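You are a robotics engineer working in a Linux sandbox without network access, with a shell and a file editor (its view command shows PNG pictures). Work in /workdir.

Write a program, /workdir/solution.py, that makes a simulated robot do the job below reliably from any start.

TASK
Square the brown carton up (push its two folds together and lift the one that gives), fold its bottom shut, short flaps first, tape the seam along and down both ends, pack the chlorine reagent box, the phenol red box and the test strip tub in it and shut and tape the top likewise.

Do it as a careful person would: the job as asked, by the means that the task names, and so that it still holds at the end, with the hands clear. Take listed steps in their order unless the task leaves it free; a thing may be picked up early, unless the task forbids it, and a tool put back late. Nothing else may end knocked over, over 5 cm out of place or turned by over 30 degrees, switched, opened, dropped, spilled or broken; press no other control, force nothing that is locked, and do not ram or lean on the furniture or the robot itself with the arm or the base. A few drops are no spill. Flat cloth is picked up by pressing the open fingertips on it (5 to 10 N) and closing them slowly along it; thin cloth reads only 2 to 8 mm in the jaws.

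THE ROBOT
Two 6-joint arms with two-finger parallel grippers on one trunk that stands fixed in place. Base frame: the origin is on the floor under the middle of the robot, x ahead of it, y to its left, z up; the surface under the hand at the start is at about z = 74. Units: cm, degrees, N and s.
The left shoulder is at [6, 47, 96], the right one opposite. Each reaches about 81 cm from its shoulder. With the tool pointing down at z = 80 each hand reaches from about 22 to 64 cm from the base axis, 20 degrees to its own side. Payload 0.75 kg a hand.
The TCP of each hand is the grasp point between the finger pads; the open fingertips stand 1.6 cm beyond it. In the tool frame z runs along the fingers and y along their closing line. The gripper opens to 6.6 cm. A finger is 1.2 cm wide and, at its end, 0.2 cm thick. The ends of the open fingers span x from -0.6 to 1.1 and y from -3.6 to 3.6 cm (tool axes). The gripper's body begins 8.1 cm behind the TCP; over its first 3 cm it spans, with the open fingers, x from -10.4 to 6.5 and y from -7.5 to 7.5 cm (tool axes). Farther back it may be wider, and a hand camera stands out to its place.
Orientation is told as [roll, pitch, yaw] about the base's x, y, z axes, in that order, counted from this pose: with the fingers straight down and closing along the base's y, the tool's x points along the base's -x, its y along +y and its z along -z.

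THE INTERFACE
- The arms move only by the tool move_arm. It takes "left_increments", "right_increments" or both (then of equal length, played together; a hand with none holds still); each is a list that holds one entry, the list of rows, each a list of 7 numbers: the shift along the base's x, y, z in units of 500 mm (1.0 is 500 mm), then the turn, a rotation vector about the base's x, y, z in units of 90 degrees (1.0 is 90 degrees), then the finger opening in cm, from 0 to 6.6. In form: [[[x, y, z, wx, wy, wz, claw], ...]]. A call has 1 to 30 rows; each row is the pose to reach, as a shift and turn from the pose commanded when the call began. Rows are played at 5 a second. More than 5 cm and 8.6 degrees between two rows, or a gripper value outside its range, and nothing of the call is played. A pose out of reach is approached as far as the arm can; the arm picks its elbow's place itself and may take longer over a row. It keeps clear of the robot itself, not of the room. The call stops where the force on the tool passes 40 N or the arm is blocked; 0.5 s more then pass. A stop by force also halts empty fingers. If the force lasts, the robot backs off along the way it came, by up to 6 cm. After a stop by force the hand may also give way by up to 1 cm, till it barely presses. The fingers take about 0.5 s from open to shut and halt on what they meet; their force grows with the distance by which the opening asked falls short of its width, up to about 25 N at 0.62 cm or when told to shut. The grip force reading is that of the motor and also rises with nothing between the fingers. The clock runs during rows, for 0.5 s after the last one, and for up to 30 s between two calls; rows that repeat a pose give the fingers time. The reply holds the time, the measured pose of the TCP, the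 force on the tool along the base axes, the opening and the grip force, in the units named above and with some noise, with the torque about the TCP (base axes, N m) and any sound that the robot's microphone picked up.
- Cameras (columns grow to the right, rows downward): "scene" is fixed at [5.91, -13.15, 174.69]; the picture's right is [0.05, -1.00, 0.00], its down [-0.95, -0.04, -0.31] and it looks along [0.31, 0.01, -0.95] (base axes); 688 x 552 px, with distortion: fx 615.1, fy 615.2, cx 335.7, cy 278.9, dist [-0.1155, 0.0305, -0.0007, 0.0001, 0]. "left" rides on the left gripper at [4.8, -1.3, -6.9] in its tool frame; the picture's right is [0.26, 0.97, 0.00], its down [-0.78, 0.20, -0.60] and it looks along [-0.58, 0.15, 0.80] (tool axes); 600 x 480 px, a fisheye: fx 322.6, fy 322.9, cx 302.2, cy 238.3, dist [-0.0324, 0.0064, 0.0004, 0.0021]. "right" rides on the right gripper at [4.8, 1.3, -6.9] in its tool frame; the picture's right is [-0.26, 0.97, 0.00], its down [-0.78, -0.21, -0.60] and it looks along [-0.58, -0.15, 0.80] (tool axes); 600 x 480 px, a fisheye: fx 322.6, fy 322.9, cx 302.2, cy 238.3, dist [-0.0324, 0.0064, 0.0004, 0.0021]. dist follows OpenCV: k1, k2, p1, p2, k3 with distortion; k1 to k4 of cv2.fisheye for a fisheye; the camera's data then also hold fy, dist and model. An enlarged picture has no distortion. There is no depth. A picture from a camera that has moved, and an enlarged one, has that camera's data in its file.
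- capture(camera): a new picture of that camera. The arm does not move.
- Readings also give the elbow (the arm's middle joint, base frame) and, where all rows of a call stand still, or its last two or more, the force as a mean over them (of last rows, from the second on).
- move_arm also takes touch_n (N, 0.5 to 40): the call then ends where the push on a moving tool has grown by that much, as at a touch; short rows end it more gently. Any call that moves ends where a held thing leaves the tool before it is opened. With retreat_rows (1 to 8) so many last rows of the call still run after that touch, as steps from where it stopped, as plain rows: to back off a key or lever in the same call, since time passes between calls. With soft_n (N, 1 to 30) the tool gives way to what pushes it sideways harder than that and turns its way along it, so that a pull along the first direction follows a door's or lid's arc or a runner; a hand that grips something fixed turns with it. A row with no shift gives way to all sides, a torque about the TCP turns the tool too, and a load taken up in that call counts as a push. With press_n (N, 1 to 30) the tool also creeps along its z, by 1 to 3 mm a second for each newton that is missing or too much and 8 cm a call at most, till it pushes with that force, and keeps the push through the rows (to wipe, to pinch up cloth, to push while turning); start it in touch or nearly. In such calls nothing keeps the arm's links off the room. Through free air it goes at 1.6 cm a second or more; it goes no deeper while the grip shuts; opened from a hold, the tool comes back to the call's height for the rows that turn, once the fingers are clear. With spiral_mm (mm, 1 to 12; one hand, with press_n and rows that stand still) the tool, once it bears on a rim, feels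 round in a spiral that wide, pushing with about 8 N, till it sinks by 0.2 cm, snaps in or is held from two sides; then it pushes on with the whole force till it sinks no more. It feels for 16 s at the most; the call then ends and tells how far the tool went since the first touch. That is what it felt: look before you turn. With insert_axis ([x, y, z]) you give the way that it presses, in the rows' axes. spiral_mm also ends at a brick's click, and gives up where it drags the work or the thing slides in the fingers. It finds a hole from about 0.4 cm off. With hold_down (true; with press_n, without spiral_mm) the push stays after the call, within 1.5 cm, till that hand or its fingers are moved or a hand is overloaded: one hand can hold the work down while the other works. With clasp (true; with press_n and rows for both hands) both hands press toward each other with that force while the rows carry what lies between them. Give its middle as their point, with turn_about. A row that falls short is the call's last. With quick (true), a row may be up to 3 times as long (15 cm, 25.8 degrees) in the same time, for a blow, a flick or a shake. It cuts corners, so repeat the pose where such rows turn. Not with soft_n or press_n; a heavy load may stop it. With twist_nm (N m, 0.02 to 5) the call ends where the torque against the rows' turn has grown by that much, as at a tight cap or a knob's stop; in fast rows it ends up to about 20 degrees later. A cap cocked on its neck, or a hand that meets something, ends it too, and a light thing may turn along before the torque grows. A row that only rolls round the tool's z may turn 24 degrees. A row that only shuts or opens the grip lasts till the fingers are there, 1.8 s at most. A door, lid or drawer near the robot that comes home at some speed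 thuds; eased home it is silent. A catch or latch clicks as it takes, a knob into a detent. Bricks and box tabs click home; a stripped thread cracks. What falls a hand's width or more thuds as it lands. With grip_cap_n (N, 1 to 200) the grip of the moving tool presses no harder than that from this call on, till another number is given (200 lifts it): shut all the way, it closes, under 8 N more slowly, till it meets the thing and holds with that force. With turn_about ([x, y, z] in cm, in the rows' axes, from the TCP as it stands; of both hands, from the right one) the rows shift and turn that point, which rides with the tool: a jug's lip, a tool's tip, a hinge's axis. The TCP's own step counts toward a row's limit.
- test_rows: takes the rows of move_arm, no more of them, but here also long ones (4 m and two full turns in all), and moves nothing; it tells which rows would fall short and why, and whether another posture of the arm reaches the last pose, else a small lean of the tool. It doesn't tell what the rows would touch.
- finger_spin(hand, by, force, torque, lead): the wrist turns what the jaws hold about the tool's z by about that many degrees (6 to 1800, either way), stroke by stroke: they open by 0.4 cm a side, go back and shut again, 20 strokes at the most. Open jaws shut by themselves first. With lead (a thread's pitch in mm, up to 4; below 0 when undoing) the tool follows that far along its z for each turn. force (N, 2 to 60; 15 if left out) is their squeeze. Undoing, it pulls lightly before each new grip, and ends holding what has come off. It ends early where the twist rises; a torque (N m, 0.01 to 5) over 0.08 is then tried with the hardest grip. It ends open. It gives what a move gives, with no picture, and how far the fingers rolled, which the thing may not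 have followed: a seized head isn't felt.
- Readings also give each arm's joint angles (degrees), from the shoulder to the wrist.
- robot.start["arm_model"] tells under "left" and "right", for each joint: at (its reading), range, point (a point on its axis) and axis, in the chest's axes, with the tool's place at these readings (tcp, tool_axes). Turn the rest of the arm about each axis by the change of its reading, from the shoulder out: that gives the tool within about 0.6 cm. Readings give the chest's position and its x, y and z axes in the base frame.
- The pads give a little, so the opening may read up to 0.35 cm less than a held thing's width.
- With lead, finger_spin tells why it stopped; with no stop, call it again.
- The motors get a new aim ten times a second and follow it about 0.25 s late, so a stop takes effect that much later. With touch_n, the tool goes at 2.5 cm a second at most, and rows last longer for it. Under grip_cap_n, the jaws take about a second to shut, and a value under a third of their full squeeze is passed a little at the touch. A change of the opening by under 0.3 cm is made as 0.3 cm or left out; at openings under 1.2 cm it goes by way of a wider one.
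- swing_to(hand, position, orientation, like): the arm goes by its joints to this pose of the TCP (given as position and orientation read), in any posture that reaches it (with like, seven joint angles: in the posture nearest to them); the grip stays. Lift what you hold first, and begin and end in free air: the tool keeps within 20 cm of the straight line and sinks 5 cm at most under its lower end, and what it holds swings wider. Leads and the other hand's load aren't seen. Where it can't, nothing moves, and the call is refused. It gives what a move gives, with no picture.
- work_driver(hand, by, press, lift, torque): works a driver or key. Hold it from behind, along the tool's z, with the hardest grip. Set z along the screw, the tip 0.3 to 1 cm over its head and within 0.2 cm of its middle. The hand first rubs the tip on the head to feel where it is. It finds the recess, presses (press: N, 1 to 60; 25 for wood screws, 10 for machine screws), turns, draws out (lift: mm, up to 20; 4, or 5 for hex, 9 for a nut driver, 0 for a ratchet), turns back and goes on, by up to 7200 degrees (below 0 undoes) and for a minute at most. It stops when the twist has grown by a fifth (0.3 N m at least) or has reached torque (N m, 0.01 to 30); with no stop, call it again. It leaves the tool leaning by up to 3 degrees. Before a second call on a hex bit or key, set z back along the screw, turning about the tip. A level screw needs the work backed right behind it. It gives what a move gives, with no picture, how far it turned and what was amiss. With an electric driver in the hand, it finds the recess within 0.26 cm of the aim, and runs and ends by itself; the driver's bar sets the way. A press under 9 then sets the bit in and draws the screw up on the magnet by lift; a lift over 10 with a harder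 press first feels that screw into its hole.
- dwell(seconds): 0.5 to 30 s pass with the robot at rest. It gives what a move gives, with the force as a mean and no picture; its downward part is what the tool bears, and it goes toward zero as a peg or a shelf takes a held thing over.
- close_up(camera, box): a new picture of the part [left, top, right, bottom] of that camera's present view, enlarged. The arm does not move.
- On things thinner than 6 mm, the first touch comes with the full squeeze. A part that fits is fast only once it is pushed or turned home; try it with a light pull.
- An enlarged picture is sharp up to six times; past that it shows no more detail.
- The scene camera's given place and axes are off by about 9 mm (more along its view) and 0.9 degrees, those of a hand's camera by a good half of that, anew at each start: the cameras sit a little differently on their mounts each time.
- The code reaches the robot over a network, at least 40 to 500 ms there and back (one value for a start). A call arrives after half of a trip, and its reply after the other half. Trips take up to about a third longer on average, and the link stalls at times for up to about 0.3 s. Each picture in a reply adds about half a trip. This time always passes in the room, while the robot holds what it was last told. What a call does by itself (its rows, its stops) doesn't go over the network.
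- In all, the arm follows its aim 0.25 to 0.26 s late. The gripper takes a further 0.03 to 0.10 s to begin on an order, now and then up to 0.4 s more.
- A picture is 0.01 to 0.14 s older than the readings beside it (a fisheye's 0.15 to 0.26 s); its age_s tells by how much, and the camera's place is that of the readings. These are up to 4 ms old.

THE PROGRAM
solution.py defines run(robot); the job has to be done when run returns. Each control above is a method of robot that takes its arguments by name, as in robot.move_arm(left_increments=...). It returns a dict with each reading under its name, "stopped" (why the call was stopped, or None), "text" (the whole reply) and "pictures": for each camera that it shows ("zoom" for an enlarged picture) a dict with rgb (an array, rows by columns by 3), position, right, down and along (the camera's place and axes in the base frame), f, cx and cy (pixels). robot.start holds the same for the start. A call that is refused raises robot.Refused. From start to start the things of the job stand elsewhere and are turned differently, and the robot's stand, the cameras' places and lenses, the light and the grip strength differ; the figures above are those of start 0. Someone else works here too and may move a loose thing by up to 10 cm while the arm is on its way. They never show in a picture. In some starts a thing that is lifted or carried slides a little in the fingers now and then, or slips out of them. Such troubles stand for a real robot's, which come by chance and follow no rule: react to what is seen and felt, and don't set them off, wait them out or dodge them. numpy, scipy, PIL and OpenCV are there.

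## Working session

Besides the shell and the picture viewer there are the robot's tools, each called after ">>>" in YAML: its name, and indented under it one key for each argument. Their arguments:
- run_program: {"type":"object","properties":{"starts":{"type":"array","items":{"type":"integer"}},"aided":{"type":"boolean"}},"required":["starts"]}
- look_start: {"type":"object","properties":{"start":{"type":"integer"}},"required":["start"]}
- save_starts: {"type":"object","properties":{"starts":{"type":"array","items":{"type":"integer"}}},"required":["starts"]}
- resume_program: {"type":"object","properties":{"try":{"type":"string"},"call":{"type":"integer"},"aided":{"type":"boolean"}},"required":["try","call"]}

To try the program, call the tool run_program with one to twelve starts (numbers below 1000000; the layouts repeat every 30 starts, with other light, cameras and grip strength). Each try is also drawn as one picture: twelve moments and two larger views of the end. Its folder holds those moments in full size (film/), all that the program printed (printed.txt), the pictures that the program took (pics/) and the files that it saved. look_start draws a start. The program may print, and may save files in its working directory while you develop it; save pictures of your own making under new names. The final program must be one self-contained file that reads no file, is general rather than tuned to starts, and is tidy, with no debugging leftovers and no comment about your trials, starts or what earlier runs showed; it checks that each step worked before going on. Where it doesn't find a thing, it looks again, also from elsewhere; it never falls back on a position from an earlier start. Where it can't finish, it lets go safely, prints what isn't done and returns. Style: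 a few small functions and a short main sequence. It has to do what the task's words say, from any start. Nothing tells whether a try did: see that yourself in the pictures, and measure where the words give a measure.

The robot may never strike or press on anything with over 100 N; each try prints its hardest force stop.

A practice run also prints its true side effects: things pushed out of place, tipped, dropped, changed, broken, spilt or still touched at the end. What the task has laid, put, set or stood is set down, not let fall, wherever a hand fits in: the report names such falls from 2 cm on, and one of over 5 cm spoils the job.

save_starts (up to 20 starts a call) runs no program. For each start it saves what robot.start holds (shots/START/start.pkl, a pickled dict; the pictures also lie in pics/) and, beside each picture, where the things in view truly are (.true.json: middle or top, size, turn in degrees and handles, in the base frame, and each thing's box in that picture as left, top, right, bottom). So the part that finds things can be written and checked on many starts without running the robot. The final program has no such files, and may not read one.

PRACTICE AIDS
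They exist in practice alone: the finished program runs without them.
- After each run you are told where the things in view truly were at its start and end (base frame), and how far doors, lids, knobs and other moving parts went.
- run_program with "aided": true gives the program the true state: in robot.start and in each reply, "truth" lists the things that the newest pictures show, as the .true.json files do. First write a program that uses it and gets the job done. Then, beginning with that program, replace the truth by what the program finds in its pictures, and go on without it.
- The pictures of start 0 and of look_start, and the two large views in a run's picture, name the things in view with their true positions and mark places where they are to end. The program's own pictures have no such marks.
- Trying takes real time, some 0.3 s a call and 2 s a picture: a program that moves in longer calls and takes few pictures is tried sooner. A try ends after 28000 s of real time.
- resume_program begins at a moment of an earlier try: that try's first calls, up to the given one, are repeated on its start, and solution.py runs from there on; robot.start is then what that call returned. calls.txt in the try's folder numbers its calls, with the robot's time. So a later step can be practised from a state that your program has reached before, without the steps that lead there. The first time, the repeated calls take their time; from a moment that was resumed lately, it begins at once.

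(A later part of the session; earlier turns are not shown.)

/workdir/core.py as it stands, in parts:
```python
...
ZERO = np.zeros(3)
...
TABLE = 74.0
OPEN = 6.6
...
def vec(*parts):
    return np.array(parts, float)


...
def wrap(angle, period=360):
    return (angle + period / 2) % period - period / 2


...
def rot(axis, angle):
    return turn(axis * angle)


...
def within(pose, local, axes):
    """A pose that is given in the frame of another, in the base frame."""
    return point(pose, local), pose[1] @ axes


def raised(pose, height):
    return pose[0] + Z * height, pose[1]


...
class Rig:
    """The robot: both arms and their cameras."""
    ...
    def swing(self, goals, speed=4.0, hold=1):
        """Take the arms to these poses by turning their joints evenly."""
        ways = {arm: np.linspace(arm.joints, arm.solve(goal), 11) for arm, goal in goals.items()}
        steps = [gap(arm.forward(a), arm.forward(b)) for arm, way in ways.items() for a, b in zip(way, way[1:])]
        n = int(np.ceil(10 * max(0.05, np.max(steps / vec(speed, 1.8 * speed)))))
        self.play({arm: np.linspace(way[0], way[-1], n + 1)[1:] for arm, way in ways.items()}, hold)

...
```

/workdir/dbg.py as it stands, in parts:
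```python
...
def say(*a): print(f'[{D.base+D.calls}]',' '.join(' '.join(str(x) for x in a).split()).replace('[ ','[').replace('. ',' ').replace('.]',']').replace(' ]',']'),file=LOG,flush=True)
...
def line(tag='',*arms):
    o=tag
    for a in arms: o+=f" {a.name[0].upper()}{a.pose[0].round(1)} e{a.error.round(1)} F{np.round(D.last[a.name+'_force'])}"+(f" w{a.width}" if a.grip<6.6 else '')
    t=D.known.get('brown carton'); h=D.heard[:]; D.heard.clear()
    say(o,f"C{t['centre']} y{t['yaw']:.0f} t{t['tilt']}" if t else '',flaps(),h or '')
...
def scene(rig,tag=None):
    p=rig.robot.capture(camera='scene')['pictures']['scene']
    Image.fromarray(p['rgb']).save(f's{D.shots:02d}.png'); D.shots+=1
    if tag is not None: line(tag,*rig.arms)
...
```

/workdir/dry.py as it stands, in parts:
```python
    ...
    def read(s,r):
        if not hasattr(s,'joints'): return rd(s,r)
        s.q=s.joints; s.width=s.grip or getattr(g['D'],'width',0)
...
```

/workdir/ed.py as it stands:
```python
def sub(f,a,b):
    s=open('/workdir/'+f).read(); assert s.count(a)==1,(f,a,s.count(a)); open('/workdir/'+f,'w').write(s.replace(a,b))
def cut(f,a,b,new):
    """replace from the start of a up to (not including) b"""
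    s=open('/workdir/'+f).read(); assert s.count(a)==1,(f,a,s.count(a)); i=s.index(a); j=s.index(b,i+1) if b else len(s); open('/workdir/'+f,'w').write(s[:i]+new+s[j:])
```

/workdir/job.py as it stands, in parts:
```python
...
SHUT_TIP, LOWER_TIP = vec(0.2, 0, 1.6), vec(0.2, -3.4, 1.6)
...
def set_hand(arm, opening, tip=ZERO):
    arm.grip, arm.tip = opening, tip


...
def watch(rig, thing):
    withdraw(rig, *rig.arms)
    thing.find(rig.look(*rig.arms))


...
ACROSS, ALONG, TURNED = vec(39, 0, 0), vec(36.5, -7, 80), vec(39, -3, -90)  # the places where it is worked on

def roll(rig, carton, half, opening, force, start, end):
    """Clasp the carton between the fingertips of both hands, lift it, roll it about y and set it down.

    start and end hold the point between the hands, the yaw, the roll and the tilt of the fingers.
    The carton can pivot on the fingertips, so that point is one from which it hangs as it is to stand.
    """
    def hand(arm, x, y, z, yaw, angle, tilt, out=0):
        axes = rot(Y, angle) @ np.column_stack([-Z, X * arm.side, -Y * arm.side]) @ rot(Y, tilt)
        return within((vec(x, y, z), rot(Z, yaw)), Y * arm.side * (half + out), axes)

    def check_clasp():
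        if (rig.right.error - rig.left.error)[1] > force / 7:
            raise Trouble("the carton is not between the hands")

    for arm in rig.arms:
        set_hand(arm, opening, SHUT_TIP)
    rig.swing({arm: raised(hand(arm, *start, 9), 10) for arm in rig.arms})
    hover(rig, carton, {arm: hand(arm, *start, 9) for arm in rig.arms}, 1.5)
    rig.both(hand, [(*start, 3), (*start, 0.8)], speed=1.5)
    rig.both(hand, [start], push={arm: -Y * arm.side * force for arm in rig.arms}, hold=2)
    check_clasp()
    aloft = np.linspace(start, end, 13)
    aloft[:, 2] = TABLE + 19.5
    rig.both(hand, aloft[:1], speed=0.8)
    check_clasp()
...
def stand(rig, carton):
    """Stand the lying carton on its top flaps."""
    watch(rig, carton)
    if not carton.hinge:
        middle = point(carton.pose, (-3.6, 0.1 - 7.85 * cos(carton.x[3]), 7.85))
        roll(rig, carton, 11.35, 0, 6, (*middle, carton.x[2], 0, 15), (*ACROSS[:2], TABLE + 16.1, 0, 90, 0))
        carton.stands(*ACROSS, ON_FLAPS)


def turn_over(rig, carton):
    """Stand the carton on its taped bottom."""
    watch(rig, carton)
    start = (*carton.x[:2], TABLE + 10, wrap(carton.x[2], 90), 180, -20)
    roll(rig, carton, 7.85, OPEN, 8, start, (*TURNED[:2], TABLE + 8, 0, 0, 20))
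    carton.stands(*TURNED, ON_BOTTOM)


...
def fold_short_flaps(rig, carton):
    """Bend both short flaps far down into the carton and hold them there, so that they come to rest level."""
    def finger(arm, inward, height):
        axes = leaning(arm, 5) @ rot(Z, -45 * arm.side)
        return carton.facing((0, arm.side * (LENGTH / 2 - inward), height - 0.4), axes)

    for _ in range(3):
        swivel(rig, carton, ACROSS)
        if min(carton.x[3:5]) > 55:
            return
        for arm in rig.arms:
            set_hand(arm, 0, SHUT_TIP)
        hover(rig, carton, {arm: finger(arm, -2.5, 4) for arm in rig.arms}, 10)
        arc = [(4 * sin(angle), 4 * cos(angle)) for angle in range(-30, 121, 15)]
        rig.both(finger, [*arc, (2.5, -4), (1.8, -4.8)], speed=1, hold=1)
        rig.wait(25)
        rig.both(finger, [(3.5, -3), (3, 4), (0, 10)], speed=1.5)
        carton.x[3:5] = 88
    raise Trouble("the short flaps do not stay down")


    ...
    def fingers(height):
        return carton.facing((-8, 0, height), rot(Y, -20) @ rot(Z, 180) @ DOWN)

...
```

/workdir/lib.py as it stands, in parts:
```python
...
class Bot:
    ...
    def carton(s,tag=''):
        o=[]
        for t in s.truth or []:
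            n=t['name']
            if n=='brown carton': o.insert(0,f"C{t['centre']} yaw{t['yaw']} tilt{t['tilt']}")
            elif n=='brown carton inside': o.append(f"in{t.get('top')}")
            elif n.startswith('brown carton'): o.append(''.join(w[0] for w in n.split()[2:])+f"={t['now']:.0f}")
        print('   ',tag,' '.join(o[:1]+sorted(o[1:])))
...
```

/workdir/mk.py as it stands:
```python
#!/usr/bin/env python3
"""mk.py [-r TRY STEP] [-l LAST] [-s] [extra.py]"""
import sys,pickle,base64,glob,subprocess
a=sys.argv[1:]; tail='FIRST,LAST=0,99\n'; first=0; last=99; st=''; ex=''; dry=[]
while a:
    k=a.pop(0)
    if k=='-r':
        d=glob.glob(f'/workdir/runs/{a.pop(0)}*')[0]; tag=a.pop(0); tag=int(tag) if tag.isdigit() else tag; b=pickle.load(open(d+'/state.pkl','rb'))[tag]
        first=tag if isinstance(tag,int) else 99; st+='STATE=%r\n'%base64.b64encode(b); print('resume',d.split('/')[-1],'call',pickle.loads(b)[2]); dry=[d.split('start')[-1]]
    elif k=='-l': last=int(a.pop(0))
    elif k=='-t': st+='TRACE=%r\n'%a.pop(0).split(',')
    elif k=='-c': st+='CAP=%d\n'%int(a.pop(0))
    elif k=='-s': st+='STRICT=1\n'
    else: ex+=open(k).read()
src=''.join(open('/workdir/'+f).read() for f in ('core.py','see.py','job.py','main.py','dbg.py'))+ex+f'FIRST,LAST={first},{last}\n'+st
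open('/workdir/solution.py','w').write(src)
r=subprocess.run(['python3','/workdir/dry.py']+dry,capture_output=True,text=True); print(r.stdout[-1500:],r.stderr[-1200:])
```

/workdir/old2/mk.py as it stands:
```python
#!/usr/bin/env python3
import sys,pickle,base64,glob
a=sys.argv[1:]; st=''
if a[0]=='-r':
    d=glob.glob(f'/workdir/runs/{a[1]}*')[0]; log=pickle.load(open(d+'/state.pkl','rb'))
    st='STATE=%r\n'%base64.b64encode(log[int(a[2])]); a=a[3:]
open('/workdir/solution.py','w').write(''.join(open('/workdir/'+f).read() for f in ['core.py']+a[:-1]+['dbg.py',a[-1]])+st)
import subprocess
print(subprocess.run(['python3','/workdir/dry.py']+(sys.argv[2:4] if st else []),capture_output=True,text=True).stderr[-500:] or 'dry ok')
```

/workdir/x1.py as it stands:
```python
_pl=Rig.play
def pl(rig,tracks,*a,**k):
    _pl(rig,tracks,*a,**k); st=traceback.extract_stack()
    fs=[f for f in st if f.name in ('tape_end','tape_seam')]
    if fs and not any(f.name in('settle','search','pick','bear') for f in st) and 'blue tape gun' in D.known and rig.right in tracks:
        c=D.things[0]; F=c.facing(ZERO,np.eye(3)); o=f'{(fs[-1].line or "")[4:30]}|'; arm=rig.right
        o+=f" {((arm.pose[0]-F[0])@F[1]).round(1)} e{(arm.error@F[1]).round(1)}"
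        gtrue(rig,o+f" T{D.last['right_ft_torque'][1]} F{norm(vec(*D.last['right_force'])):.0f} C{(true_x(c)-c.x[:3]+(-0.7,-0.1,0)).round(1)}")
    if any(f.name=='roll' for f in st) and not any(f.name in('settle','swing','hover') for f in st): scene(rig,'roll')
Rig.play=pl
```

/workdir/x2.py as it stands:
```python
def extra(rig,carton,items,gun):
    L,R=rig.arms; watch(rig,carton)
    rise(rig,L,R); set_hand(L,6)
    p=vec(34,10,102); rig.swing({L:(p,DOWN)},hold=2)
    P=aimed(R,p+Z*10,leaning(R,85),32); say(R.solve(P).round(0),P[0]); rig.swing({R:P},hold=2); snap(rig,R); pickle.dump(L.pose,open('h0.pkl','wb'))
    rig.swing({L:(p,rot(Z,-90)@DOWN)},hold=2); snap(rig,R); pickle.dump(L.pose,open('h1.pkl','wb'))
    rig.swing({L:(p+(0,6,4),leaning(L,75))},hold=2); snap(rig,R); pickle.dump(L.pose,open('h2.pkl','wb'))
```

View /workdir/v/m.jpg

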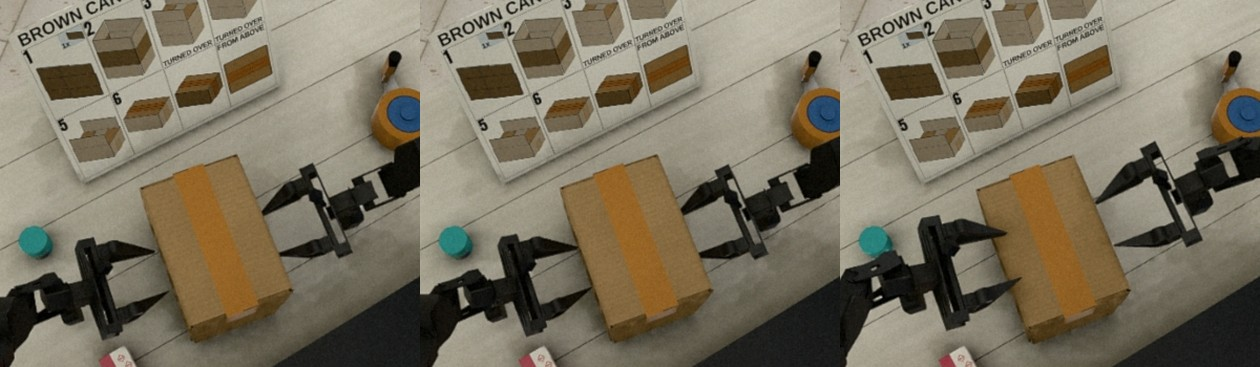

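```bash
cd /workdir; cat > x3.py <<'E'
_both=Rig.both
def both(rig,pose,stations,**k):
    if k.get('speed')==0.8 and len(stations)==1 and stations[0][2]>90:
        s=np.array(stations[0]); 
        for z in np.arange(84.5,93,1.0):
            s[2]=z; _both(rig,pose,[s.copy()],speed=0.5,hold=1); scene(rig,'lift')
        raise SystemExit
    _both(rig,pose,stations,**k)
Rig.both=both
E
python3 mk.py -r 087 8 -s -c 60 x3.py
```

```text
resume 087_start12 call 362
12
 dry
 ['[362] == 8 turn the carton over t=0']
 [365] CLEAR left ['hover', 'swing', 'play'] [40.6 11.8 85.9] 78.9 34.4 51.4
 [365] CLEAR right ['hover', 'swing', 'play'] [33 -24.2 85.9] 78.9 22.2 39.2
 
```

>>> resume_program:
  try: "087_start12"
  call: 362
  aided: true

```text
start 12: the program ran to its end; ended at 776 s after 31 calls; force stops 0; side effects: none; picture: runs/089_start12/film.png
truly, at the start (base frame, cm): brown carton middle [36.0, -4.1, 74.2], turned -78.0 degrees; chlorine reagent box middle [42.6, 20.5, 75.7], turned -34.0 degrees; brown carton inside top [31.6, -5.0, 81.8], turned -78.0 degrees; phenol red box middle [31.6, 26.9, 75.5], turned 141.0 degrees; test strip tub middle [55.7, 16.3, 76.2], turned -112.0 degrees; brown carton left bottom flap middle [26.9, -2.5, 74.8], turned to 0.0 degrees (shut 90.0, open 0.0); brown carton left top flap middle [43.5, 1.1, 74.8], turned to 0.0 degrees (shut 90.0, open 0.0); brown carton front bottom flap middle [27.3, -6.0, 74.2], turned to 0.0 degrees (shut 90.0, open 0.0); brown carton left wall middle [35.2, -0.7, 74.8], turned to 2.0 degrees (shut 90.0, open 0.0); brown carton back bottom flap middle [30.5, -20.6, 75.1], turned to 0.0 degrees (shut 90.0, open 0.0); brown carton back wall middle [39.2, -18.7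, 75.1], turned to 178.0 degrees (shut 90.0, open 0.0); brown carton front top flap middle [44.7, -2.2, 74.2], turned to 0.0 degrees (shut 90.0, open 0.0); brown carton back top flap middle [47.9, -16.8, 75.1], turned to 0.0 degrees (shut 90.0, open 0.0)
truly, at the end (base frame, cm): brown carton middle [36.3, -12.4, 86.6], turned -9.0 degrees; chlorine reagent box middle [27.8, 16.3, 75.7], turned 0.0 degrees; brown carton inside top [37.6, -4.8, 91.1], turned -9.0 degrees; phenol red box middle [27.8, 26.1, 75.5], turned -180.0 degrees; test strip tub middle [55.7, 19.0, 76.2], turned -113.0 degrees; brown carton back bottom flap middle [38.0, -1.0, 91.7], turned to 89.8 degrees (shut 90.0, open 0.0); brown carton front bottom flap middle [37.0, -8.6, 91.7], turned to 90.2 degrees (shut 90.0, open 0.0); brown carton back wall middle [38.6, 2.8, 86.6], turned to 89.2 degrees (shut 90.0, open 0.0); brown carton left bottom flap middle [30.2, -3.5, 91.3], turned to 89.9 degrees (shut 90.0, open 0.0); brown carton right bottom flap middle [44.7, -6.0, 91.3], turned to 89.9 degrees (shut 90.0, open 0.0); brown carton left wall middle [26.4, -3.0, 86.6], turned to 90.8 degrees (shut 90.0, open 0.0); brown carton front top flap middle [36.3, -12.4, 77.8], turned to -0.1 degrees (shut 90.0, open 0.0); brown carton back top flap middle [38.6, 2.8, 77.8], turned to 0.7 degrees (shut 90.0, open 0.0); brown carton right wall middle [48.5, -6.6, 86.6], turned to 90.8 degrees (shut 90.0, open 0.0); brown carton left top flap middle [26.4, -3.0, 78.2], turned to 0.3 degrees (shut 90.0, open 0.0); brown carton right top flap middle [48.5, -6.6, 78.2], turned to -0.0 degrees (shut 90.0, open 0.0)
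truly, parts that move: brown carton left bottom flap turns from 90 (shut) to 0 (open) degrees: 0 at the start, 0 to 90 on the way, 89.9 at the end; brown carton left top flap turns from 90 (shut) to 0 (open) degrees: 0 at the start, 0 to 0.3 on the way, 0.3 at the end; brown carton front bottom flap turns from 90 (shut) to 0 (open) degrees: 0 at the start, 0 to 90.3 on the way, 90.2 at the end; brown carton left wall turns from 90 (shut) to 0 (open) degrees: 2 at the start, 2 to 90.8 on the way, 90.8 at the end; brown carton back bottom flap turns from 90 (shut) to 0 (open) degrees: 0 at the start, 0 to 89.8 on the way, 89.8 at the end; brown carton back wall turns from 90 (shut) to 0 (open) degrees: 178 at the start, 89.2 to 178 on the way, 89.2 at the end; brown carton front top flap turns from 90 (shut) to 0 (open) degrees: 0 at the start, -0.6 to 0 on the way, -0.1 at the end; brown carton back top flap turns from 90 (shut) to 0 (open) degrees: 0 at the start, 0 to 1.7 on the way, 0.7 at the end
```

```bash
cd /workdir; cut -c1-200 runs/089*/log.txt; ./ms 089 's0*' 5 200,130,500,380 256
```

```text
[362] == 8 turn the carton over t=735
[366] find carton lr [36.5 -5.5 79.4 88 88 91.6 91.5] err [-0.9 -0.1 -0.5] s0.92 moved 0.8 W=91 bb=90 bt=2 fb=90 lb=90 rb=90
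[377] lift L[38.4 2.4 84.6] e[0.4 0.1 0.1] F[9 3 -7] R[34.9 -13.2 84.2] e[-0.2 -0 -0.3] F[3 -7 -9] C[36.1, -12.9, 86.6] y-10 t90 W=91 bb=90 bt=1 fb=90 lb=90 rb=90
[379] lift L[38.4 2.4 85.6] e[0.5 0.2 0.1] F[9 3 -7] R[35 -13.2 85.3] e[-0.1 0 -0.2] F[4 -4 -9] C[36.1, -12.8, 86.6] y-10 t90 W=91 bb=90 bt=1 fb=90 lb=90 rb=90
[381] lift L[38.4 2.4 86.6] e[0.5 0.2 0.1] F[9 3 -7] R[34.9 -13.1 86.2] e[-0.1 0.1 -0.3] F[4 -6 -9] C[36.2, -12.8, 86.6] y-10 t90 W=91 bb=90 bt=1 fb=90 lb=90 rb=90
[383] lift L[38.4 2.4 87.6] e[0.5 0.2 0.1] F[7 3 -6] R[35 -13.2 87.3] e[-0.1 0.1 -0.2] F[4 -5 -8] C[36.2, -12.8, 86.6] y-10 t90 W=91 bb=90 bt=1 fb=90 lb=90 rb=90
[385] lift L[38.4 2.4 88.6] e[0.5 0.2 0.1] F[7 3 -5] R[34.9 -13.1 88.3] e[-0.1 0.1 -0.2] F[3 -6 -8] C[36.2, -12.8, 86.6] y-10 t90 W=91 bb=90 bt=1 fb=90 lb=90 rb=90
[387] lift L[38.4 2.5 89.6] e[0.4 0.3 0.1] F[7 3 -6] R[34.9 -13.1 89.3] e[-0.2 0.1 -0.2] F[4 -5 -6] C[36.2, -12.8, 86.6] y-10 t90 W=91 bb=90 bt=1 fb=90 lb=90 rb=90
[389] lift L[38.5 2.5 90.6] e[0.6 0.3 0.1] F[2 8 -6] R[34.8 -13.1 90.2] e[-0.3 0.1 -0.3] F[-2 -9 -7] C[36.2, -12.7, 86.6] y-10 t90 W=91 bb=90 bt=1 fb=90 lb=90 rb=90
[391] lift L[38.1 2.1 92.1] e[0.2 -0.2 0.6] F[2 5 -4] R[34.7 -12.8 91.7] e[-0.3 0.4 0.2] F[-0 -6 -5] C[36.1, -12.6, 86.6] y-10 t90 W=91 bb=90 bt=1 fb=90 lb=90 rb=90
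[393] lift L[36.7 1 92.9] e[-1.2 -1.2 0.4] F[-0 -1 -6] R[34.3 -12.3 92.6] e[-0.8 0.9 0.1] F[1 0 -8] C[36.3, -12.4, 86.6] y-9 t90 W=91 bb=90 fb=90 lb=90 rb=90
9
```

View /workdir/v/m.jpg

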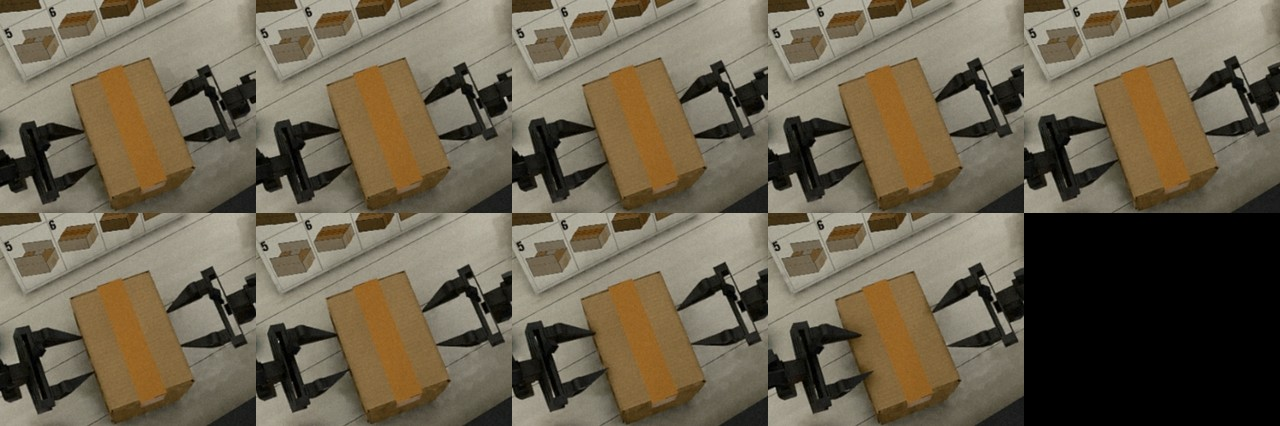

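```bash
cd /workdir; cat > x3.py <<'E'
def extra(rig,carton,items,gun):
    watch(rig,carton)
    def hand(arm,z,angle,tilt,out=0):
        axes = rot(Y, angle) @ np.column_stack([-Z, X * arm.side, -Y * arm.side]) @ rot(Y, tilt)
        return within((vec(*carton.x[:2], z), rot(Z, wrap(carton.x[2],90))), Y * arm.side * (7.85 + out), axes)
    for arm in rig.arms: set_hand(arm,0,SHUT_TIP)
    rig.swing({arm: raised(hand(arm,87,180,-20,9),10) for arm in rig.arms})
    for angle,tilt,opening,force in ((180,-20,0,8),(180,-20,0,15),(180,0,0,8),(90,0,0,8),(0,15,0,8),(0,15,OPEN,8),(0,0,0,8)):
        for arm in rig.arms: set_hand(arm,opening,SHUT_TIP)
        rig.both(hand,[(87,angle,tilt,4),(87,angle,tilt,0.8)],speed=2,hold=1)
        rig.both(hand,[(87,angle,tilt)],push={arm:-Y*arm.side*force for arm in rig.arms},hold=2); line(f'{angle} {tilt} {opening} {force} clasp',*rig.arms)
        rig.both(hand,[(89.5,angle,tilt)],speed=0.6,hold=2); line('   up',*rig.arms)
        rig.both(hand,[(87,angle,tilt)],speed=0.6,hold=1)
        rig.both(hand,[(87,angle,tilt,1),(87,angle,tilt,4)],push=dict.fromkeys(rig.arms,ZERO))
E
python3 mk.py -r 087 8 -l 7 -s -c 70 x3.py
```

```text
resume 087_start12 call 362
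12 dry ['[362] == 8 turn the carton over t=0']
 
```

>>> resume_program:
  try: "087_start12"
  call: 362
  aided: true

```text
start 12: the program ran to its end; ended at 820 s after 40 calls; force stops 0; side effects: none; picture: runs/090_start12/film.png
truly, at the start (base frame, cm): brown carton middle [36.0, -4.1, 74.2], turned -78.0 degrees; chlorine reagent box middle [42.6, 20.5, 75.7], turned -34.0 degrees; brown carton inside top [31.6, -5.0, 81.8], turned -78.0 degrees; phenol red box middle [31.6, 26.9, 75.5], turned 141.0 degrees; test strip tub middle [55.7, 16.3, 76.2], turned -112.0 degrees; brown carton left bottom flap middle [26.9, -2.5, 74.8], turned to 0.0 degrees (shut 90.0, open 0.0); brown carton left top flap middle [43.5, 1.1, 74.8], turned to 0.0 degrees (shut 90.0, open 0.0); brown carton front bottom flap middle [27.3, -6.0, 74.2], turned to 0.0 degrees (shut 90.0, open 0.0); brown carton left wall middle [35.2, -0.7, 74.8], turned to 2.0 degrees (shut 90.0, open 0.0); brown carton back bottom flap middle [30.5, -20.6, 75.1], turned to 0.0 degrees (shut 90.0, open 0.0); brown carton back wall middle [39.2, -18.7, 75.1], turned to 178.0 degrees (shut 90.0, open 0.0); brown carton front top flap middle [44.7, -2.2, 74.2], turned to 0.0 degrees (shut 90.0, open 0.0); brown carton back top flap middle [47.9, -16.8, 75.1], turned to 0.0 degrees (shut 90.0, open 0.0)
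truly, at the end (base frame, cm): brown carton middle [36.3, -13.0, 86.6], turned -15.0 degrees; chlorine reagent box middle [27.8, 16.3, 75.7], turned 0.0 degrees; brown carton inside top [38.2, -5.6, 91.1], turned -15.0 degrees; phenol red box middle [27.8, 26.1, 75.5], turned -180.0 degrees; test strip tub middle [55.7, 19.0, 76.2], turned -113.0 degrees; brown carton back wall middle [40.0, 1.9, 86.6], turned to 89.3 degrees (shut 90.0, open 0.0); brown carton front bottom flap middle [37.3, -9.3, 91.7], turned to 90.2 degrees (shut 90.0, open 0.0); brown carton back bottom flap middle [39.0, -1.8, 91.7], turned to 89.7 degrees (shut 90.0, open 0.0); brown carton front top flap middle [36.3, -13.0, 77.8], turned to 0.2 degrees (shut 90.0, open 0.0); brown carton back top flap middle [40.0, 1.8, 77.8], turned to 0.7 degrees (shut 90.0, open 0.0); brown carton left bottom flap middle [31.0, -3.6, 91.3], turned to 89.9 degrees (shut 90.0, open 0.0); brown carton right bottom flap middle [45.2, -7.5, 91.3], turned to 89.9 degrees (shut 90.0, open 0.0); brown carton left wall middle [27.3, -2.7, 86.6], turned to 90.7 degrees (shut 90.0, open 0.0); brown carton right wall middle [49.0, -8.4, 86.6], turned to 90.7 degrees (shut 90.0, open 0.0); brown carton left top flap middle [27.4, -2.7, 78.2], turned to 0.3 degrees (shut 90.0, open 0.0); brown carton right top flap middle [49.0, -8.4, 78.2], turned to -0.0 degrees (shut 90.0, open 0.0)
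truly, parts that move: brown carton left bottom flap turns from 90 (shut) to 0 (open) degrees: 0 at the start, 0 to 90 on the way, 89.9 at the end; brown carton left top flap turns from 90 (shut) to 0 (open) degrees: 0 at the start, 0 to 0.3 on the way, 0.3 at the end; brown carton front bottom flap turns from 90 (shut) to 0 (open) degrees: 0 at the start, 0 to 90.3 on the way, 90.2 at the end; brown carton left wall turns from 90 (shut) to 0 (open) degrees: 2 at the start, 2 to 90.8 on the way, 90.7 at the end; brown carton back bottom flap turns from 90 (shut) to 0 (open) degrees: 0 at the start, 0 to 89.8 on the way, 89.7 at the end; brown carton back wall turns from 90 (shut) to 0 (open) degrees: 178 at the start, 89.2 to 178 on the way, 89.3 at the end; brown carton front top flap turns from 90 (shut) to 0 (open) degrees: 0 at the start, -0.6 to 0.2 on the way, 0.2 at the end; brown carton back top flap turns from 90 (shut) to 0 (open) degrees: 0 at the start, 0 to 1.7 on the way, 0.7 at the end
```

```bash
cd /workdir; cut -c1-165 runs/090*/log.txt
```

```text
[362] == 8 turn the carton over t=735
[366] find carton lr [36.5 -5.5 79.4 88 88 91.4 91.6] err [-0.8 -0.1 -0.6] s0.91 moved 0.8 W=91 bb=90 bt=2 fb=90 lb=90 rb=90
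[369] 180 -20 0 8 clasp L[38.3 2.4 87.1] e[0.3 0.1 0.1] F[-4 11 4] w0.0 R[34.8 -13.2 86.9] e[-0.3 -0 -0.1] F[-6 -11 4] w0.0 C[36.1, -12.9, 86.6] y-11 t90 W=91 bb=90 
[370] up L[38.3 2.5 89.5] e[0.3 0.2 0] F[6 1 -5] w0.0 R[34.7 -13.1 89.3] e[-0.3 0.1 -0.2] F[3 -5 -7] w0.0 C[36.0, -12.8, 86.6] y-11 t90 W=91 bb=90 bt=1 fb=90 lb=90 r
[374] 180 -20 0 15 clasp L[38.5 2.4 87.2] e[0.5 0.1 0.2] F[-3 15 4] w0.0 R[34.6 -13.1 86.8] e[-0.4 0.1 -0.2] F[-8 -15 5] w0.0 C[36.0, -12.8, 86.6] y-12 t90 W=91 bb=9
[375] up L[38.6 2.5 89.6] e[0.6 0.3 0.1] F[8 7 -6] w0.0 R[34.3 -12.9 89.2] e[-0.8 0.3 -0.3] F[0 -10 -7] w0.0 C[36.0, -12.6, 86.6] y-14 t90 W=91 bb=90 bt=1 fb=90 lb=9
[379] 180 0 0 8 clasp L[37.9 2.2 87] e[-0 -0 0] F[-5 11 5] w0.0 R[34.7 -13.1 87] e[-0.3 0.1 -0] F[-5 -9 6] w0.0 C[36.2, -13.0, 86.6] y-15 t90 W=91 bb=90 bt=1 fb=90 l
[380] up L[38 2.2 89.6] e[0.1 0 0.1] F[8 1 -8] w0.0 R[34.6 -13 89.3] e[-0.4 0.2 -0.2] F[2 -4 -9] w0.0 C[36.1, -12.9, 89.0] y-15 t89 W=91 bb=90 bt=1 fb=90 lb=90 rb=90
[384] 90 0 0 8 clasp L[37.9 2.2 87] e[0 -0 0] F[-8 13 6] w0.0 R[34.8 -13.1 87] e[-0.2 0.1 -0] F[-4 -9 4] w0.0 C[36.2, -13.0, 86.6] y-16 t90 W=91 bb=90 bt=1 fb=90 lb=
[385] up L[38.1 2.2 89.6] e[0.1 -0 0.1] F[8 2 -8] w0.0 R[34.8 -13.1 89.3] e[-0.2 0.1 -0.2] F[2 -6 -10] w0.0 C[36.2, -13.0, 88.9] y-16 t89 W=91 bb=90 bt=1 fb=90 lb=90
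[389] 0 15 0 8 clasp L[38 2.3 87.1] e[0 0 0.1] F[-5 11 3] w0.0 R[34.8 -13.2 86.9] e[-0.3 0 -0.1] F[-4 -10 3] w0.0 C[36.1, -13.0, 86.6] y-17 t90 W=91 bb=90 bt=1 fb=90
[390] up L[38.1 2.4 89.5] e[0.1 0.1 -0] F[7 2 -6] w0.0 R[34.7 -13.1 89.3] e[-0.3 0.1 -0.2] F[4 -4 -9] w0.0 C[36.1, -12.9, 89.0] y-17 t90 W=91 bb=90 bt=1 fb=90 lb=90 
[394] 0 15 6.6 8 clasp L[37.6 2.3 87] e[-0.3 0 0] F[-8 14 4] R[35.6 -13.6 87] e[0.5 -0.4 0] F[-3 -12 4] C[36.6, -13.3, 86.6] y-13 t90 W=91 bb=90 fb=90 lb=90 rb=90
[395] up L[37.4 2.1 89.4] e[-0.6 -0.1 -0.1] F[6 4 -6] R[35.6 -13.6 89.4] e[0.6 -0.4 -0.1] F[7 -5 -9] C[36.7, -13.4, 88.9] y-12 t90 W=91 bb=90 fb=90 lb=90 rb=90
[399] 0 0 0 8 clasp L[37.8 2.2 87.1] e[-0.2 -0.1 0.1] F[-5 10 4] w0.0 R[34.7 -13.1 86.9] e[-0.4 0.1 -0.1] F[-4 -8 4] w0.0 C[36.6, -13.1, 86.6] y-14 t90 W=91 bb=90 fb
[400] up L[38 2.2 89.5] e[0.1 -0 0] F[8 1 -8] w0.0 R[34.7 -13 89.4] e[-0.4 0.2 -0.1] F[4 -4 -10] w0.0 C[36.7, -13.0, 89.1] y-14 t90 W=91 bb=90 fb=90 lb=90 rb=90
```

```bash
cd /workdir; python3 - <<'E'
from ed import *
sub('job.py','def roll(rig, carton, half, opening, force, start, end):','def roll(rig, carton, half, force, start, end):')
sub('job.py','''    start and end hold the point between the hands, the yaw, the roll and the tilt of the fingers.
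    The carton can pivot on the fingertips, so that point is one from which it hangs as it is to stand.
''','''    start and end hold the point between the hands, the yaw, the roll and the tilt of the fingers.
    The tilt is above 0, for then the pads touch the carton and not the fingers' slippery shells.
''')
sub('job.py','set_hand(arm, opening, SHUT_TIP)\n    rig.swing({arm: raised(hand','set_hand(arm, 0, SHUT_TIP)\n    rig.swing({arm: raised(hand')
sub('job.py','roll(rig, carton, 11.35, 0, 6,','roll(rig, carton, 11.35, 5,')
sub('job.py','''    start = (*carton.x[:2], TABLE + 10, wrap(carton.x[2], 90), 180, -20)
    roll(rig, carton, 7.85, OPEN, 8, start, (*TURNED[:2], TABLE + 8, 0, 0, 20))''','''    start = (*carton.x[:2], TABLE + 12.8, wrap(carton.x[2], 90), 180, 4)
    roll(rig, carton, 7.85, 8, start, (*TURNED[:2], TABLE + 5.4, 0, 0, 25))''')
E
python3 mk.py -r 087 8 -s -c 60 x1.py x2.py
```

```text
resume 087_start12 call 362
12
 dry
 ['[375] == end t=0']
 [365] CLEAR left ['swing', 'pl', 'play'] [40.6 11.8 88] 76.6 34.8 50.9
 [365] CLEAR right ['swing', 'pl', 'play'] [33 -24.2 88] 76.6 22.7 38.8
 
```

>>> resume_program:
  try: "087_start12"
  call: 362
  aided: true

```text
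start 12: the program ran to its end; ended at 770 s after 20 calls; force stops 0; side effects: none; picture: runs/091_start12/film.png
truly, at the start (base frame, cm): brown carton middle [36.0, -4.1, 74.2], turned -78.0 degrees; chlorine reagent box middle [42.6, 20.5, 75.7], turned -34.0 degrees; brown carton inside top [31.6, -5.0, 81.8], turned -78.0 degrees; phenol red box middle [31.6, 26.9, 75.5], turned 141.0 degrees; test strip tub middle [55.7, 16.3, 76.2], turned -112.0 degrees; brown carton left bottom flap middle [26.9, -2.5, 74.8], turned to 0.0 degrees (shut 90.0, open 0.0); brown carton left top flap middle [43.5, 1.1, 74.8], turned to 0.0 degrees (shut 90.0, open 0.0); brown carton front bottom flap middle [27.3, -6.0, 74.2], turned to 0.0 degrees (shut 90.0, open 0.0); brown carton left wall middle [35.2, -0.7, 74.8], turned to 2.0 degrees (shut 90.0, open 0.0); brown carton back bottom flap middle [30.5, -20.6, 75.1], turned to 0.0 degrees (shut 90.0, open 0.0); brown carton back wall middle [39.2, -18.7, 75.1], turned to 178.0 degrees (shut 90.0, open 0.0); brown carton front top flap middle [44.7, -2.2, 74.2], turned to 0.0 degrees (shut 90.0, open 0.0); brown carton back top flap middle [47.9, -16.8, 75.1], turned to 0.0 degrees (shut 90.0, open 0.0)
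truly, at the end (base frame, cm): brown carton middle [38.3, -11.1, 79.2], turned 165.0 degrees; chlorine reagent box middle [27.8, 16.3, 75.7], turned 0.0 degrees; brown carton inside top [40.3, -3.7, 74.8], turned 165.0 degrees; phenol red box middle [27.8, 26.1, 75.5], turned -180.0 degrees; test strip tub middle [55.7, 19.0, 76.2], turned -113.0 degrees; brown carton front top flap middle [38.3, -11.1, 88.1], turned to 1.0 degrees (shut 90.0, open 0.0); brown carton back top flap middle [42.4, 3.6, 88.2], turned to 1.3 degrees (shut 90.0, open 0.0); brown carton right top flap middle [29.6, -0.8, 87.8], turned to 0.1 degrees (shut 90.0, open 0.0); brown carton left top flap middle [51.1, -6.7, 87.8], turned to 0.2 degrees (shut 90.0, open 0.0); brown carton back wall middle [42.5, 3.7, 79.3], turned to 89.4 degrees (shut 90.0, open 0.0); brown carton right wall middle [29.6, -0.8, 79.3], turned to 90.6 degrees (shut 90.0, open 0.0); brown carton left wall middle [51.1, -6.6, 79.3], turned to 90.6 degrees (shut 90.0, open 0.0); brown carton front bottom flap middle [39.3, -7.4, 74.2], turned to 90.2 degrees (shut 90.0, open 0.0); brown carton back bottom flap middle [41.5, 0.0, 74.2], turned to 89.8 degrees (shut 90.0, open 0.0); brown carton right bottom flap middle [33.2, -1.8, 74.6], turned to 89.9 degrees (shut 90.0, open 0.0); brown carton left bottom flap middle [47.5, -5.6, 74.6], turned to 89.9 degrees (shut 90.0, open 0.0)
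truly, parts that move: brown carton left bottom flap turns from 90 (shut) to 0 (open) degrees: 0 at the start, 0 to 90 on the way, 89.9 at the end; brown carton left top flap turns from 90 (shut) to 0 (open) degrees: 0 at the start, 0 to 0.3 on the way, 0.2 at the end; brown carton front bottom flap turns from 90 (shut) to 0 (open) degrees: 0 at the start, 0 to 90.3 on the way, 90.2 at the end; brown carton left wall turns from 90 (shut) to 0 (open) degrees: 2 at the start, 2 to 90.8 on the way, 90.6 at the end; brown carton back bottom flap turns from 90 (shut) to 0 (open) degrees: 0 at the start, 0 to 89.8 on the way, 89.8 at the end; brown carton back wall turns from 90 (shut) to 0 (open) degrees: 178 at the start, 89.2 to 178 on the way, 89.4 at the end; brown carton front top flap turns from 90 (shut) to 0 (open) degrees: 0 at the start, -0.6 to 1 on the way, 1 at the end; brown carton back top flap turns from 90 (shut) to 0 (open) degrees: 0 at the start, 0 to 1.7 on the way, 1.3 at the end
```

```bash
cd /workdir; cut -c1-175 runs/091*/log.txt; ./ms 091 's0*' 4 130,80,570,430 320
```

```text
[362] == 8 turn the carton over t=735
[366] find carton lr [36.5 -5.5 79.4 88 88 91.6 91.5] err [-0.9 -0.1 -0.5] s0.92 moved 0.8 W=91 bb=90 bt=2 fb=90 lb=90 rb=90
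[374] roll L[37.9 3 86.8] e[-0.2 -0 0] F[-4 4 4] w0.0 R[34.8 -14 86.7] e[-0.1 0 -0.1] F[-4 -3 5] w0.0 C[36.1, -12.9, 86.6] y-10 t90 W=91 bb=90 bt=2 fb=90 lb=90 rb=90
[376] roll L[38 2.2 86.9] e[0.1 -0.1 0.1] F[-6 11 7] w0.0 R[34.9 -13.1 86.7] e[-0.2 0.1 -0.1] F[-5 -11 6] w0.0 C[36.4, -13.0, 86.6] y-11 t90 W=91 bb=90 bt=1 fb=90 lb=90 rb=90
[378] roll L[38.1 2.3 93.6] e[0.2 0.1 0.1] F[8 0 -8] w0.0 R[34.8 -13 93.3] e[-0.3 0.2 -0.2] F[3 -4 -9] w0.0 C[36.4, -12.8, 93.3] y-11 t90 W=91 bb=90 bt=1 fb=90 lb=90 rb=90
[380] roll L[38.6 3.7 93.6] e[0.2 0.1 0.1] F[1 6 -6] w0.0 R[36.7 -12 93.2] e[-0.3 0.1 -0.3] F[-1 -7 -8] w0.0 C[37.4, -11.6, 93.9] y-60 t88 W=91 bb=90 bt=1 fb=90 lb=90 rb=90
[382] roll L[37.8 3.8 93.8] e[-1.2 -1 0.3] F[8 -5 -4] w0.0 R[38 -9.8 93.6] e[-1 1.1 0.1] F[8 3 -3] w0.0 C[38.3, -11.1, 79.2] y165 t90 W=91 bb=90 bt=1 fb=90 ft=1 lb=90 rb=90
[382] TROUBLE the carton is not between the hands ['turn_over', 'roll', 'check_clasp']
[382] L[37.8 3.8 93.8] e[-1.2 -1 0.3] F[8 -5 -4] w0.0 R[38 -9.8 93.6] e[-1 1.1 0.1] F[8 3 -3] w0.0 C[38.3, -11.1, 79.2] y165 t90 W=91 bb=90 bt=1 fb=90 ft=1 lb=90 rb=90
5
```

View /workdir/v/m.jpg

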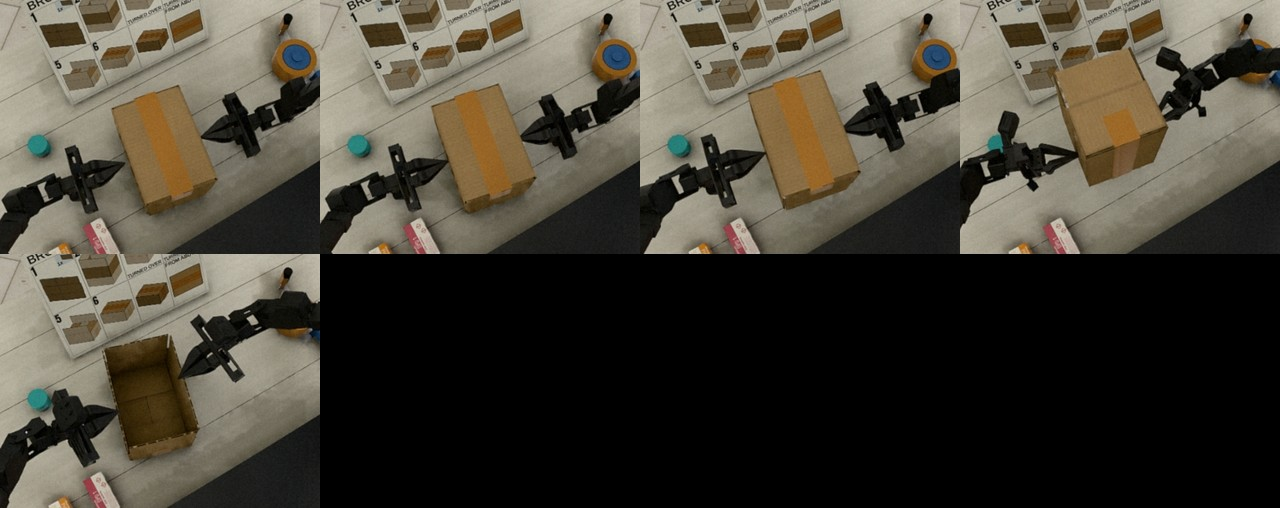

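```bash
cd /workdir; python3 - <<'E'
s=open('x3.py').read()
s=s.replace("((180,-20,0,8),(180,-20,0,15),(180,0,0,8),(90,0,0,8),(0,15,0,8),(0,15,OPEN,8),(0,0,0,8))","((180,-5,0,8),(180,-10,0,8),(0,18,0,8),(0,21,0,8),(0,25,0,8))")
s=s.replace("line(f'{angle} {tilt} {opening} {force} clasp',*rig.arms)","say(angle,tilt)").replace("line('   up',*rig.arms)","line('   up')")
s+=''.join(open('x2.py').readlines()[1:])
open('x3.py','w').write(s)
E
python3 mk.py -r 087 8 -l 7 -s -c 70 x3.py
```

```text
resume 087_start12 call 362
12 dry ['[362] == 8 turn the carton over t=0']
 
```

>>> resume_program:
  try: "087_start12"
  call: 362
  aided: true

```text
start 12: the program ran to its end; ended at 823 s after 43 calls; force stops 0; side effects: none; picture: runs/092_start12/film.png
truly, at the start (base frame, cm): brown carton middle [36.0, -4.1, 74.2], turned -78.0 degrees; chlorine reagent box middle [42.6, 20.5, 75.7], turned -34.0 degrees; brown carton inside top [31.6, -5.0, 81.8], turned -78.0 degrees; phenol red box middle [31.6, 26.9, 75.5], turned 141.0 degrees; test strip tub middle [55.7, 16.3, 76.2], turned -112.0 degrees; brown carton left bottom flap middle [26.9, -2.5, 74.8], turned to 0.0 degrees (shut 90.0, open 0.0); brown carton left top flap middle [43.5, 1.1, 74.8], turned to 0.0 degrees (shut 90.0, open 0.0); brown carton front bottom flap middle [27.3, -6.0, 74.2], turned to 0.0 degrees (shut 90.0, open 0.0); brown carton left wall middle [35.2, -0.7, 74.8], turned to 2.0 degrees (shut 90.0, open 0.0); brown carton back bottom flap middle [30.5, -20.6, 75.1], turned to 0.0 degrees (shut 90.0, open 0.0); brown carton back wall middle [39.2, -18.7, 75.1], turned to 178.0 degrees (shut 90.0, open 0.0); brown carton front top flap middle [44.7, -2.2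, 74.2], turned to 0.0 degrees (shut 90.0, open 0.0); brown carton back top flap middle [47.9, -16.8, 75.1], turned to 0.0 degrees (shut 90.0, open 0.0)
truly, at the end (base frame, cm): brown carton middle [36.0, -12.9, 86.6], turned -12.0 degrees; chlorine reagent box middle [27.8, 16.3, 75.7], turned 0.0 degrees; brown carton inside top [37.6, -5.4, 91.1], turned -12.0 degrees; phenol red box middle [27.8, 26.1, 75.5], turned -180.0 degrees; test strip tub middle [55.7, 19.0, 76.2], turned -113.0 degrees; brown carton back bottom flap middle [38.2, -1.6, 91.7], turned to 89.7 degrees (shut 90.0, open 0.0); brown carton front bottom flap middle [36.8, -9.2, 91.7], turned to 90.2 degrees (shut 90.0, open 0.0); brown carton back wall middle [39.0, 2.2, 86.6], turned to 89.2 degrees (shut 90.0, open 0.0); brown carton left bottom flap middle [30.3, -3.8, 91.3], turned to 89.9 degrees (shut 90.0, open 0.0); brown carton right bottom flap middle [44.7, -7.0, 91.3], turned to 89.9 degrees (shut 90.0, open 0.0); brown carton left wall middle [26.6, -3.1, 86.6], turned to 90.8 degrees (shut 90.0, open 0.0); brown carton back top flap middle [39.0, 2.1, 77.8], turned to 1.1 degrees (shut 90.0, open 0.0); brown carton right wall middle [48.5, -7.7, 86.6], turned to 90.8 degrees (shut 90.0, open 0.0); brown carton left top flap middle [26.6, -3.1, 78.2], turned to 0.3 degrees (shut 90.0, open 0.0); brown carton front top flap middle [36.1, -12.9, 77.8], turned to 0.6 degrees (shut 90.0, open 0.0)
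truly, parts that move: brown carton left bottom flap turns from 90 (shut) to 0 (open) degrees: 0 at the start, 0 to 90 on the way, 89.9 at the end; brown carton left top flap turns from 90 (shut) to 0 (open) degrees: 0 at the start, 0 to 0.3 on the way, 0.3 at the end; brown carton front bottom flap turns from 90 (shut) to 0 (open) degrees: 0 at the start, 0 to 90.3 on the way, 90.2 at the end; brown carton left wall turns from 90 (shut) to 0 (open) degrees: 2 at the start, 2 to 90.8 on the way, 90.8 at the end; brown carton back bottom flap turns from 90 (shut) to 0 (open) degrees: 0 at the start, 0 to 89.8 on the way, 89.7 at the end; brown carton back wall turns from 90 (shut) to 0 (open) degrees: 178 at the start, 89.2 to 178 on the way, 89.2 at the end; brown carton front top flap turns from 90 (shut) to 0 (open) degrees: 0 at the start, -0.6 to 0.7 on the way, 0.6 at the end; brown carton back top flap turns from 90 (shut) to 0 (open) degrees: 0 at the start, 0 to 1.7 on the way, 1.1 at the end
```

```bash
cd /workdir; cut -c1-100 runs/092*/log.txt; ./ms 092 'a0*' 3 - 500
```

```text
[362] == 8 turn the carton over t=735
[366] find carton lr [36.5 -5.5 79.4 88 88 91.4 91.6] err [-0.8 -0.1 -0.6] s0.91 moved 0.8 W=91 bb=9
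[369] 180 -5
[370] up C[36.4, -12.8, 89.0] y-12 t89 W=91 bb=90 bt=1 fb=90 lb=90 rb=90
[374] 180 -10
[375] up C[36.4, -12.9, 88.9] y-13 t89 W=91 bb=90 bt=1 fb=90 lb=90 rb=90
[380] 0 18
[381] up C[36.0, -12.8, 86.6] y-12 t90 W=91 bb=90 bt=1 fb=90 lb=90 rb=90
[385] 0 21
[386] up C[36.1, -12.8, 86.6] y-12 t90 W=91 bb=90 bt=1 fb=90 lb=90 rb=90
[390] 0 25
[391] up C[36.1, -12.8, 86.6] y-12 t90 W=91 bb=90 bt=1 fb=90 lb=90 rb=90
[397] find carton lr [36.7 -5.5 77.4 88 88 92.6 93.4] err [-0.9 -0.1 -0.7] s0.94 moved 0.2 W=91 bb=9
[399] [27 -11 119 96 61 -16] [31.06 -13.86 115.27]
3
```

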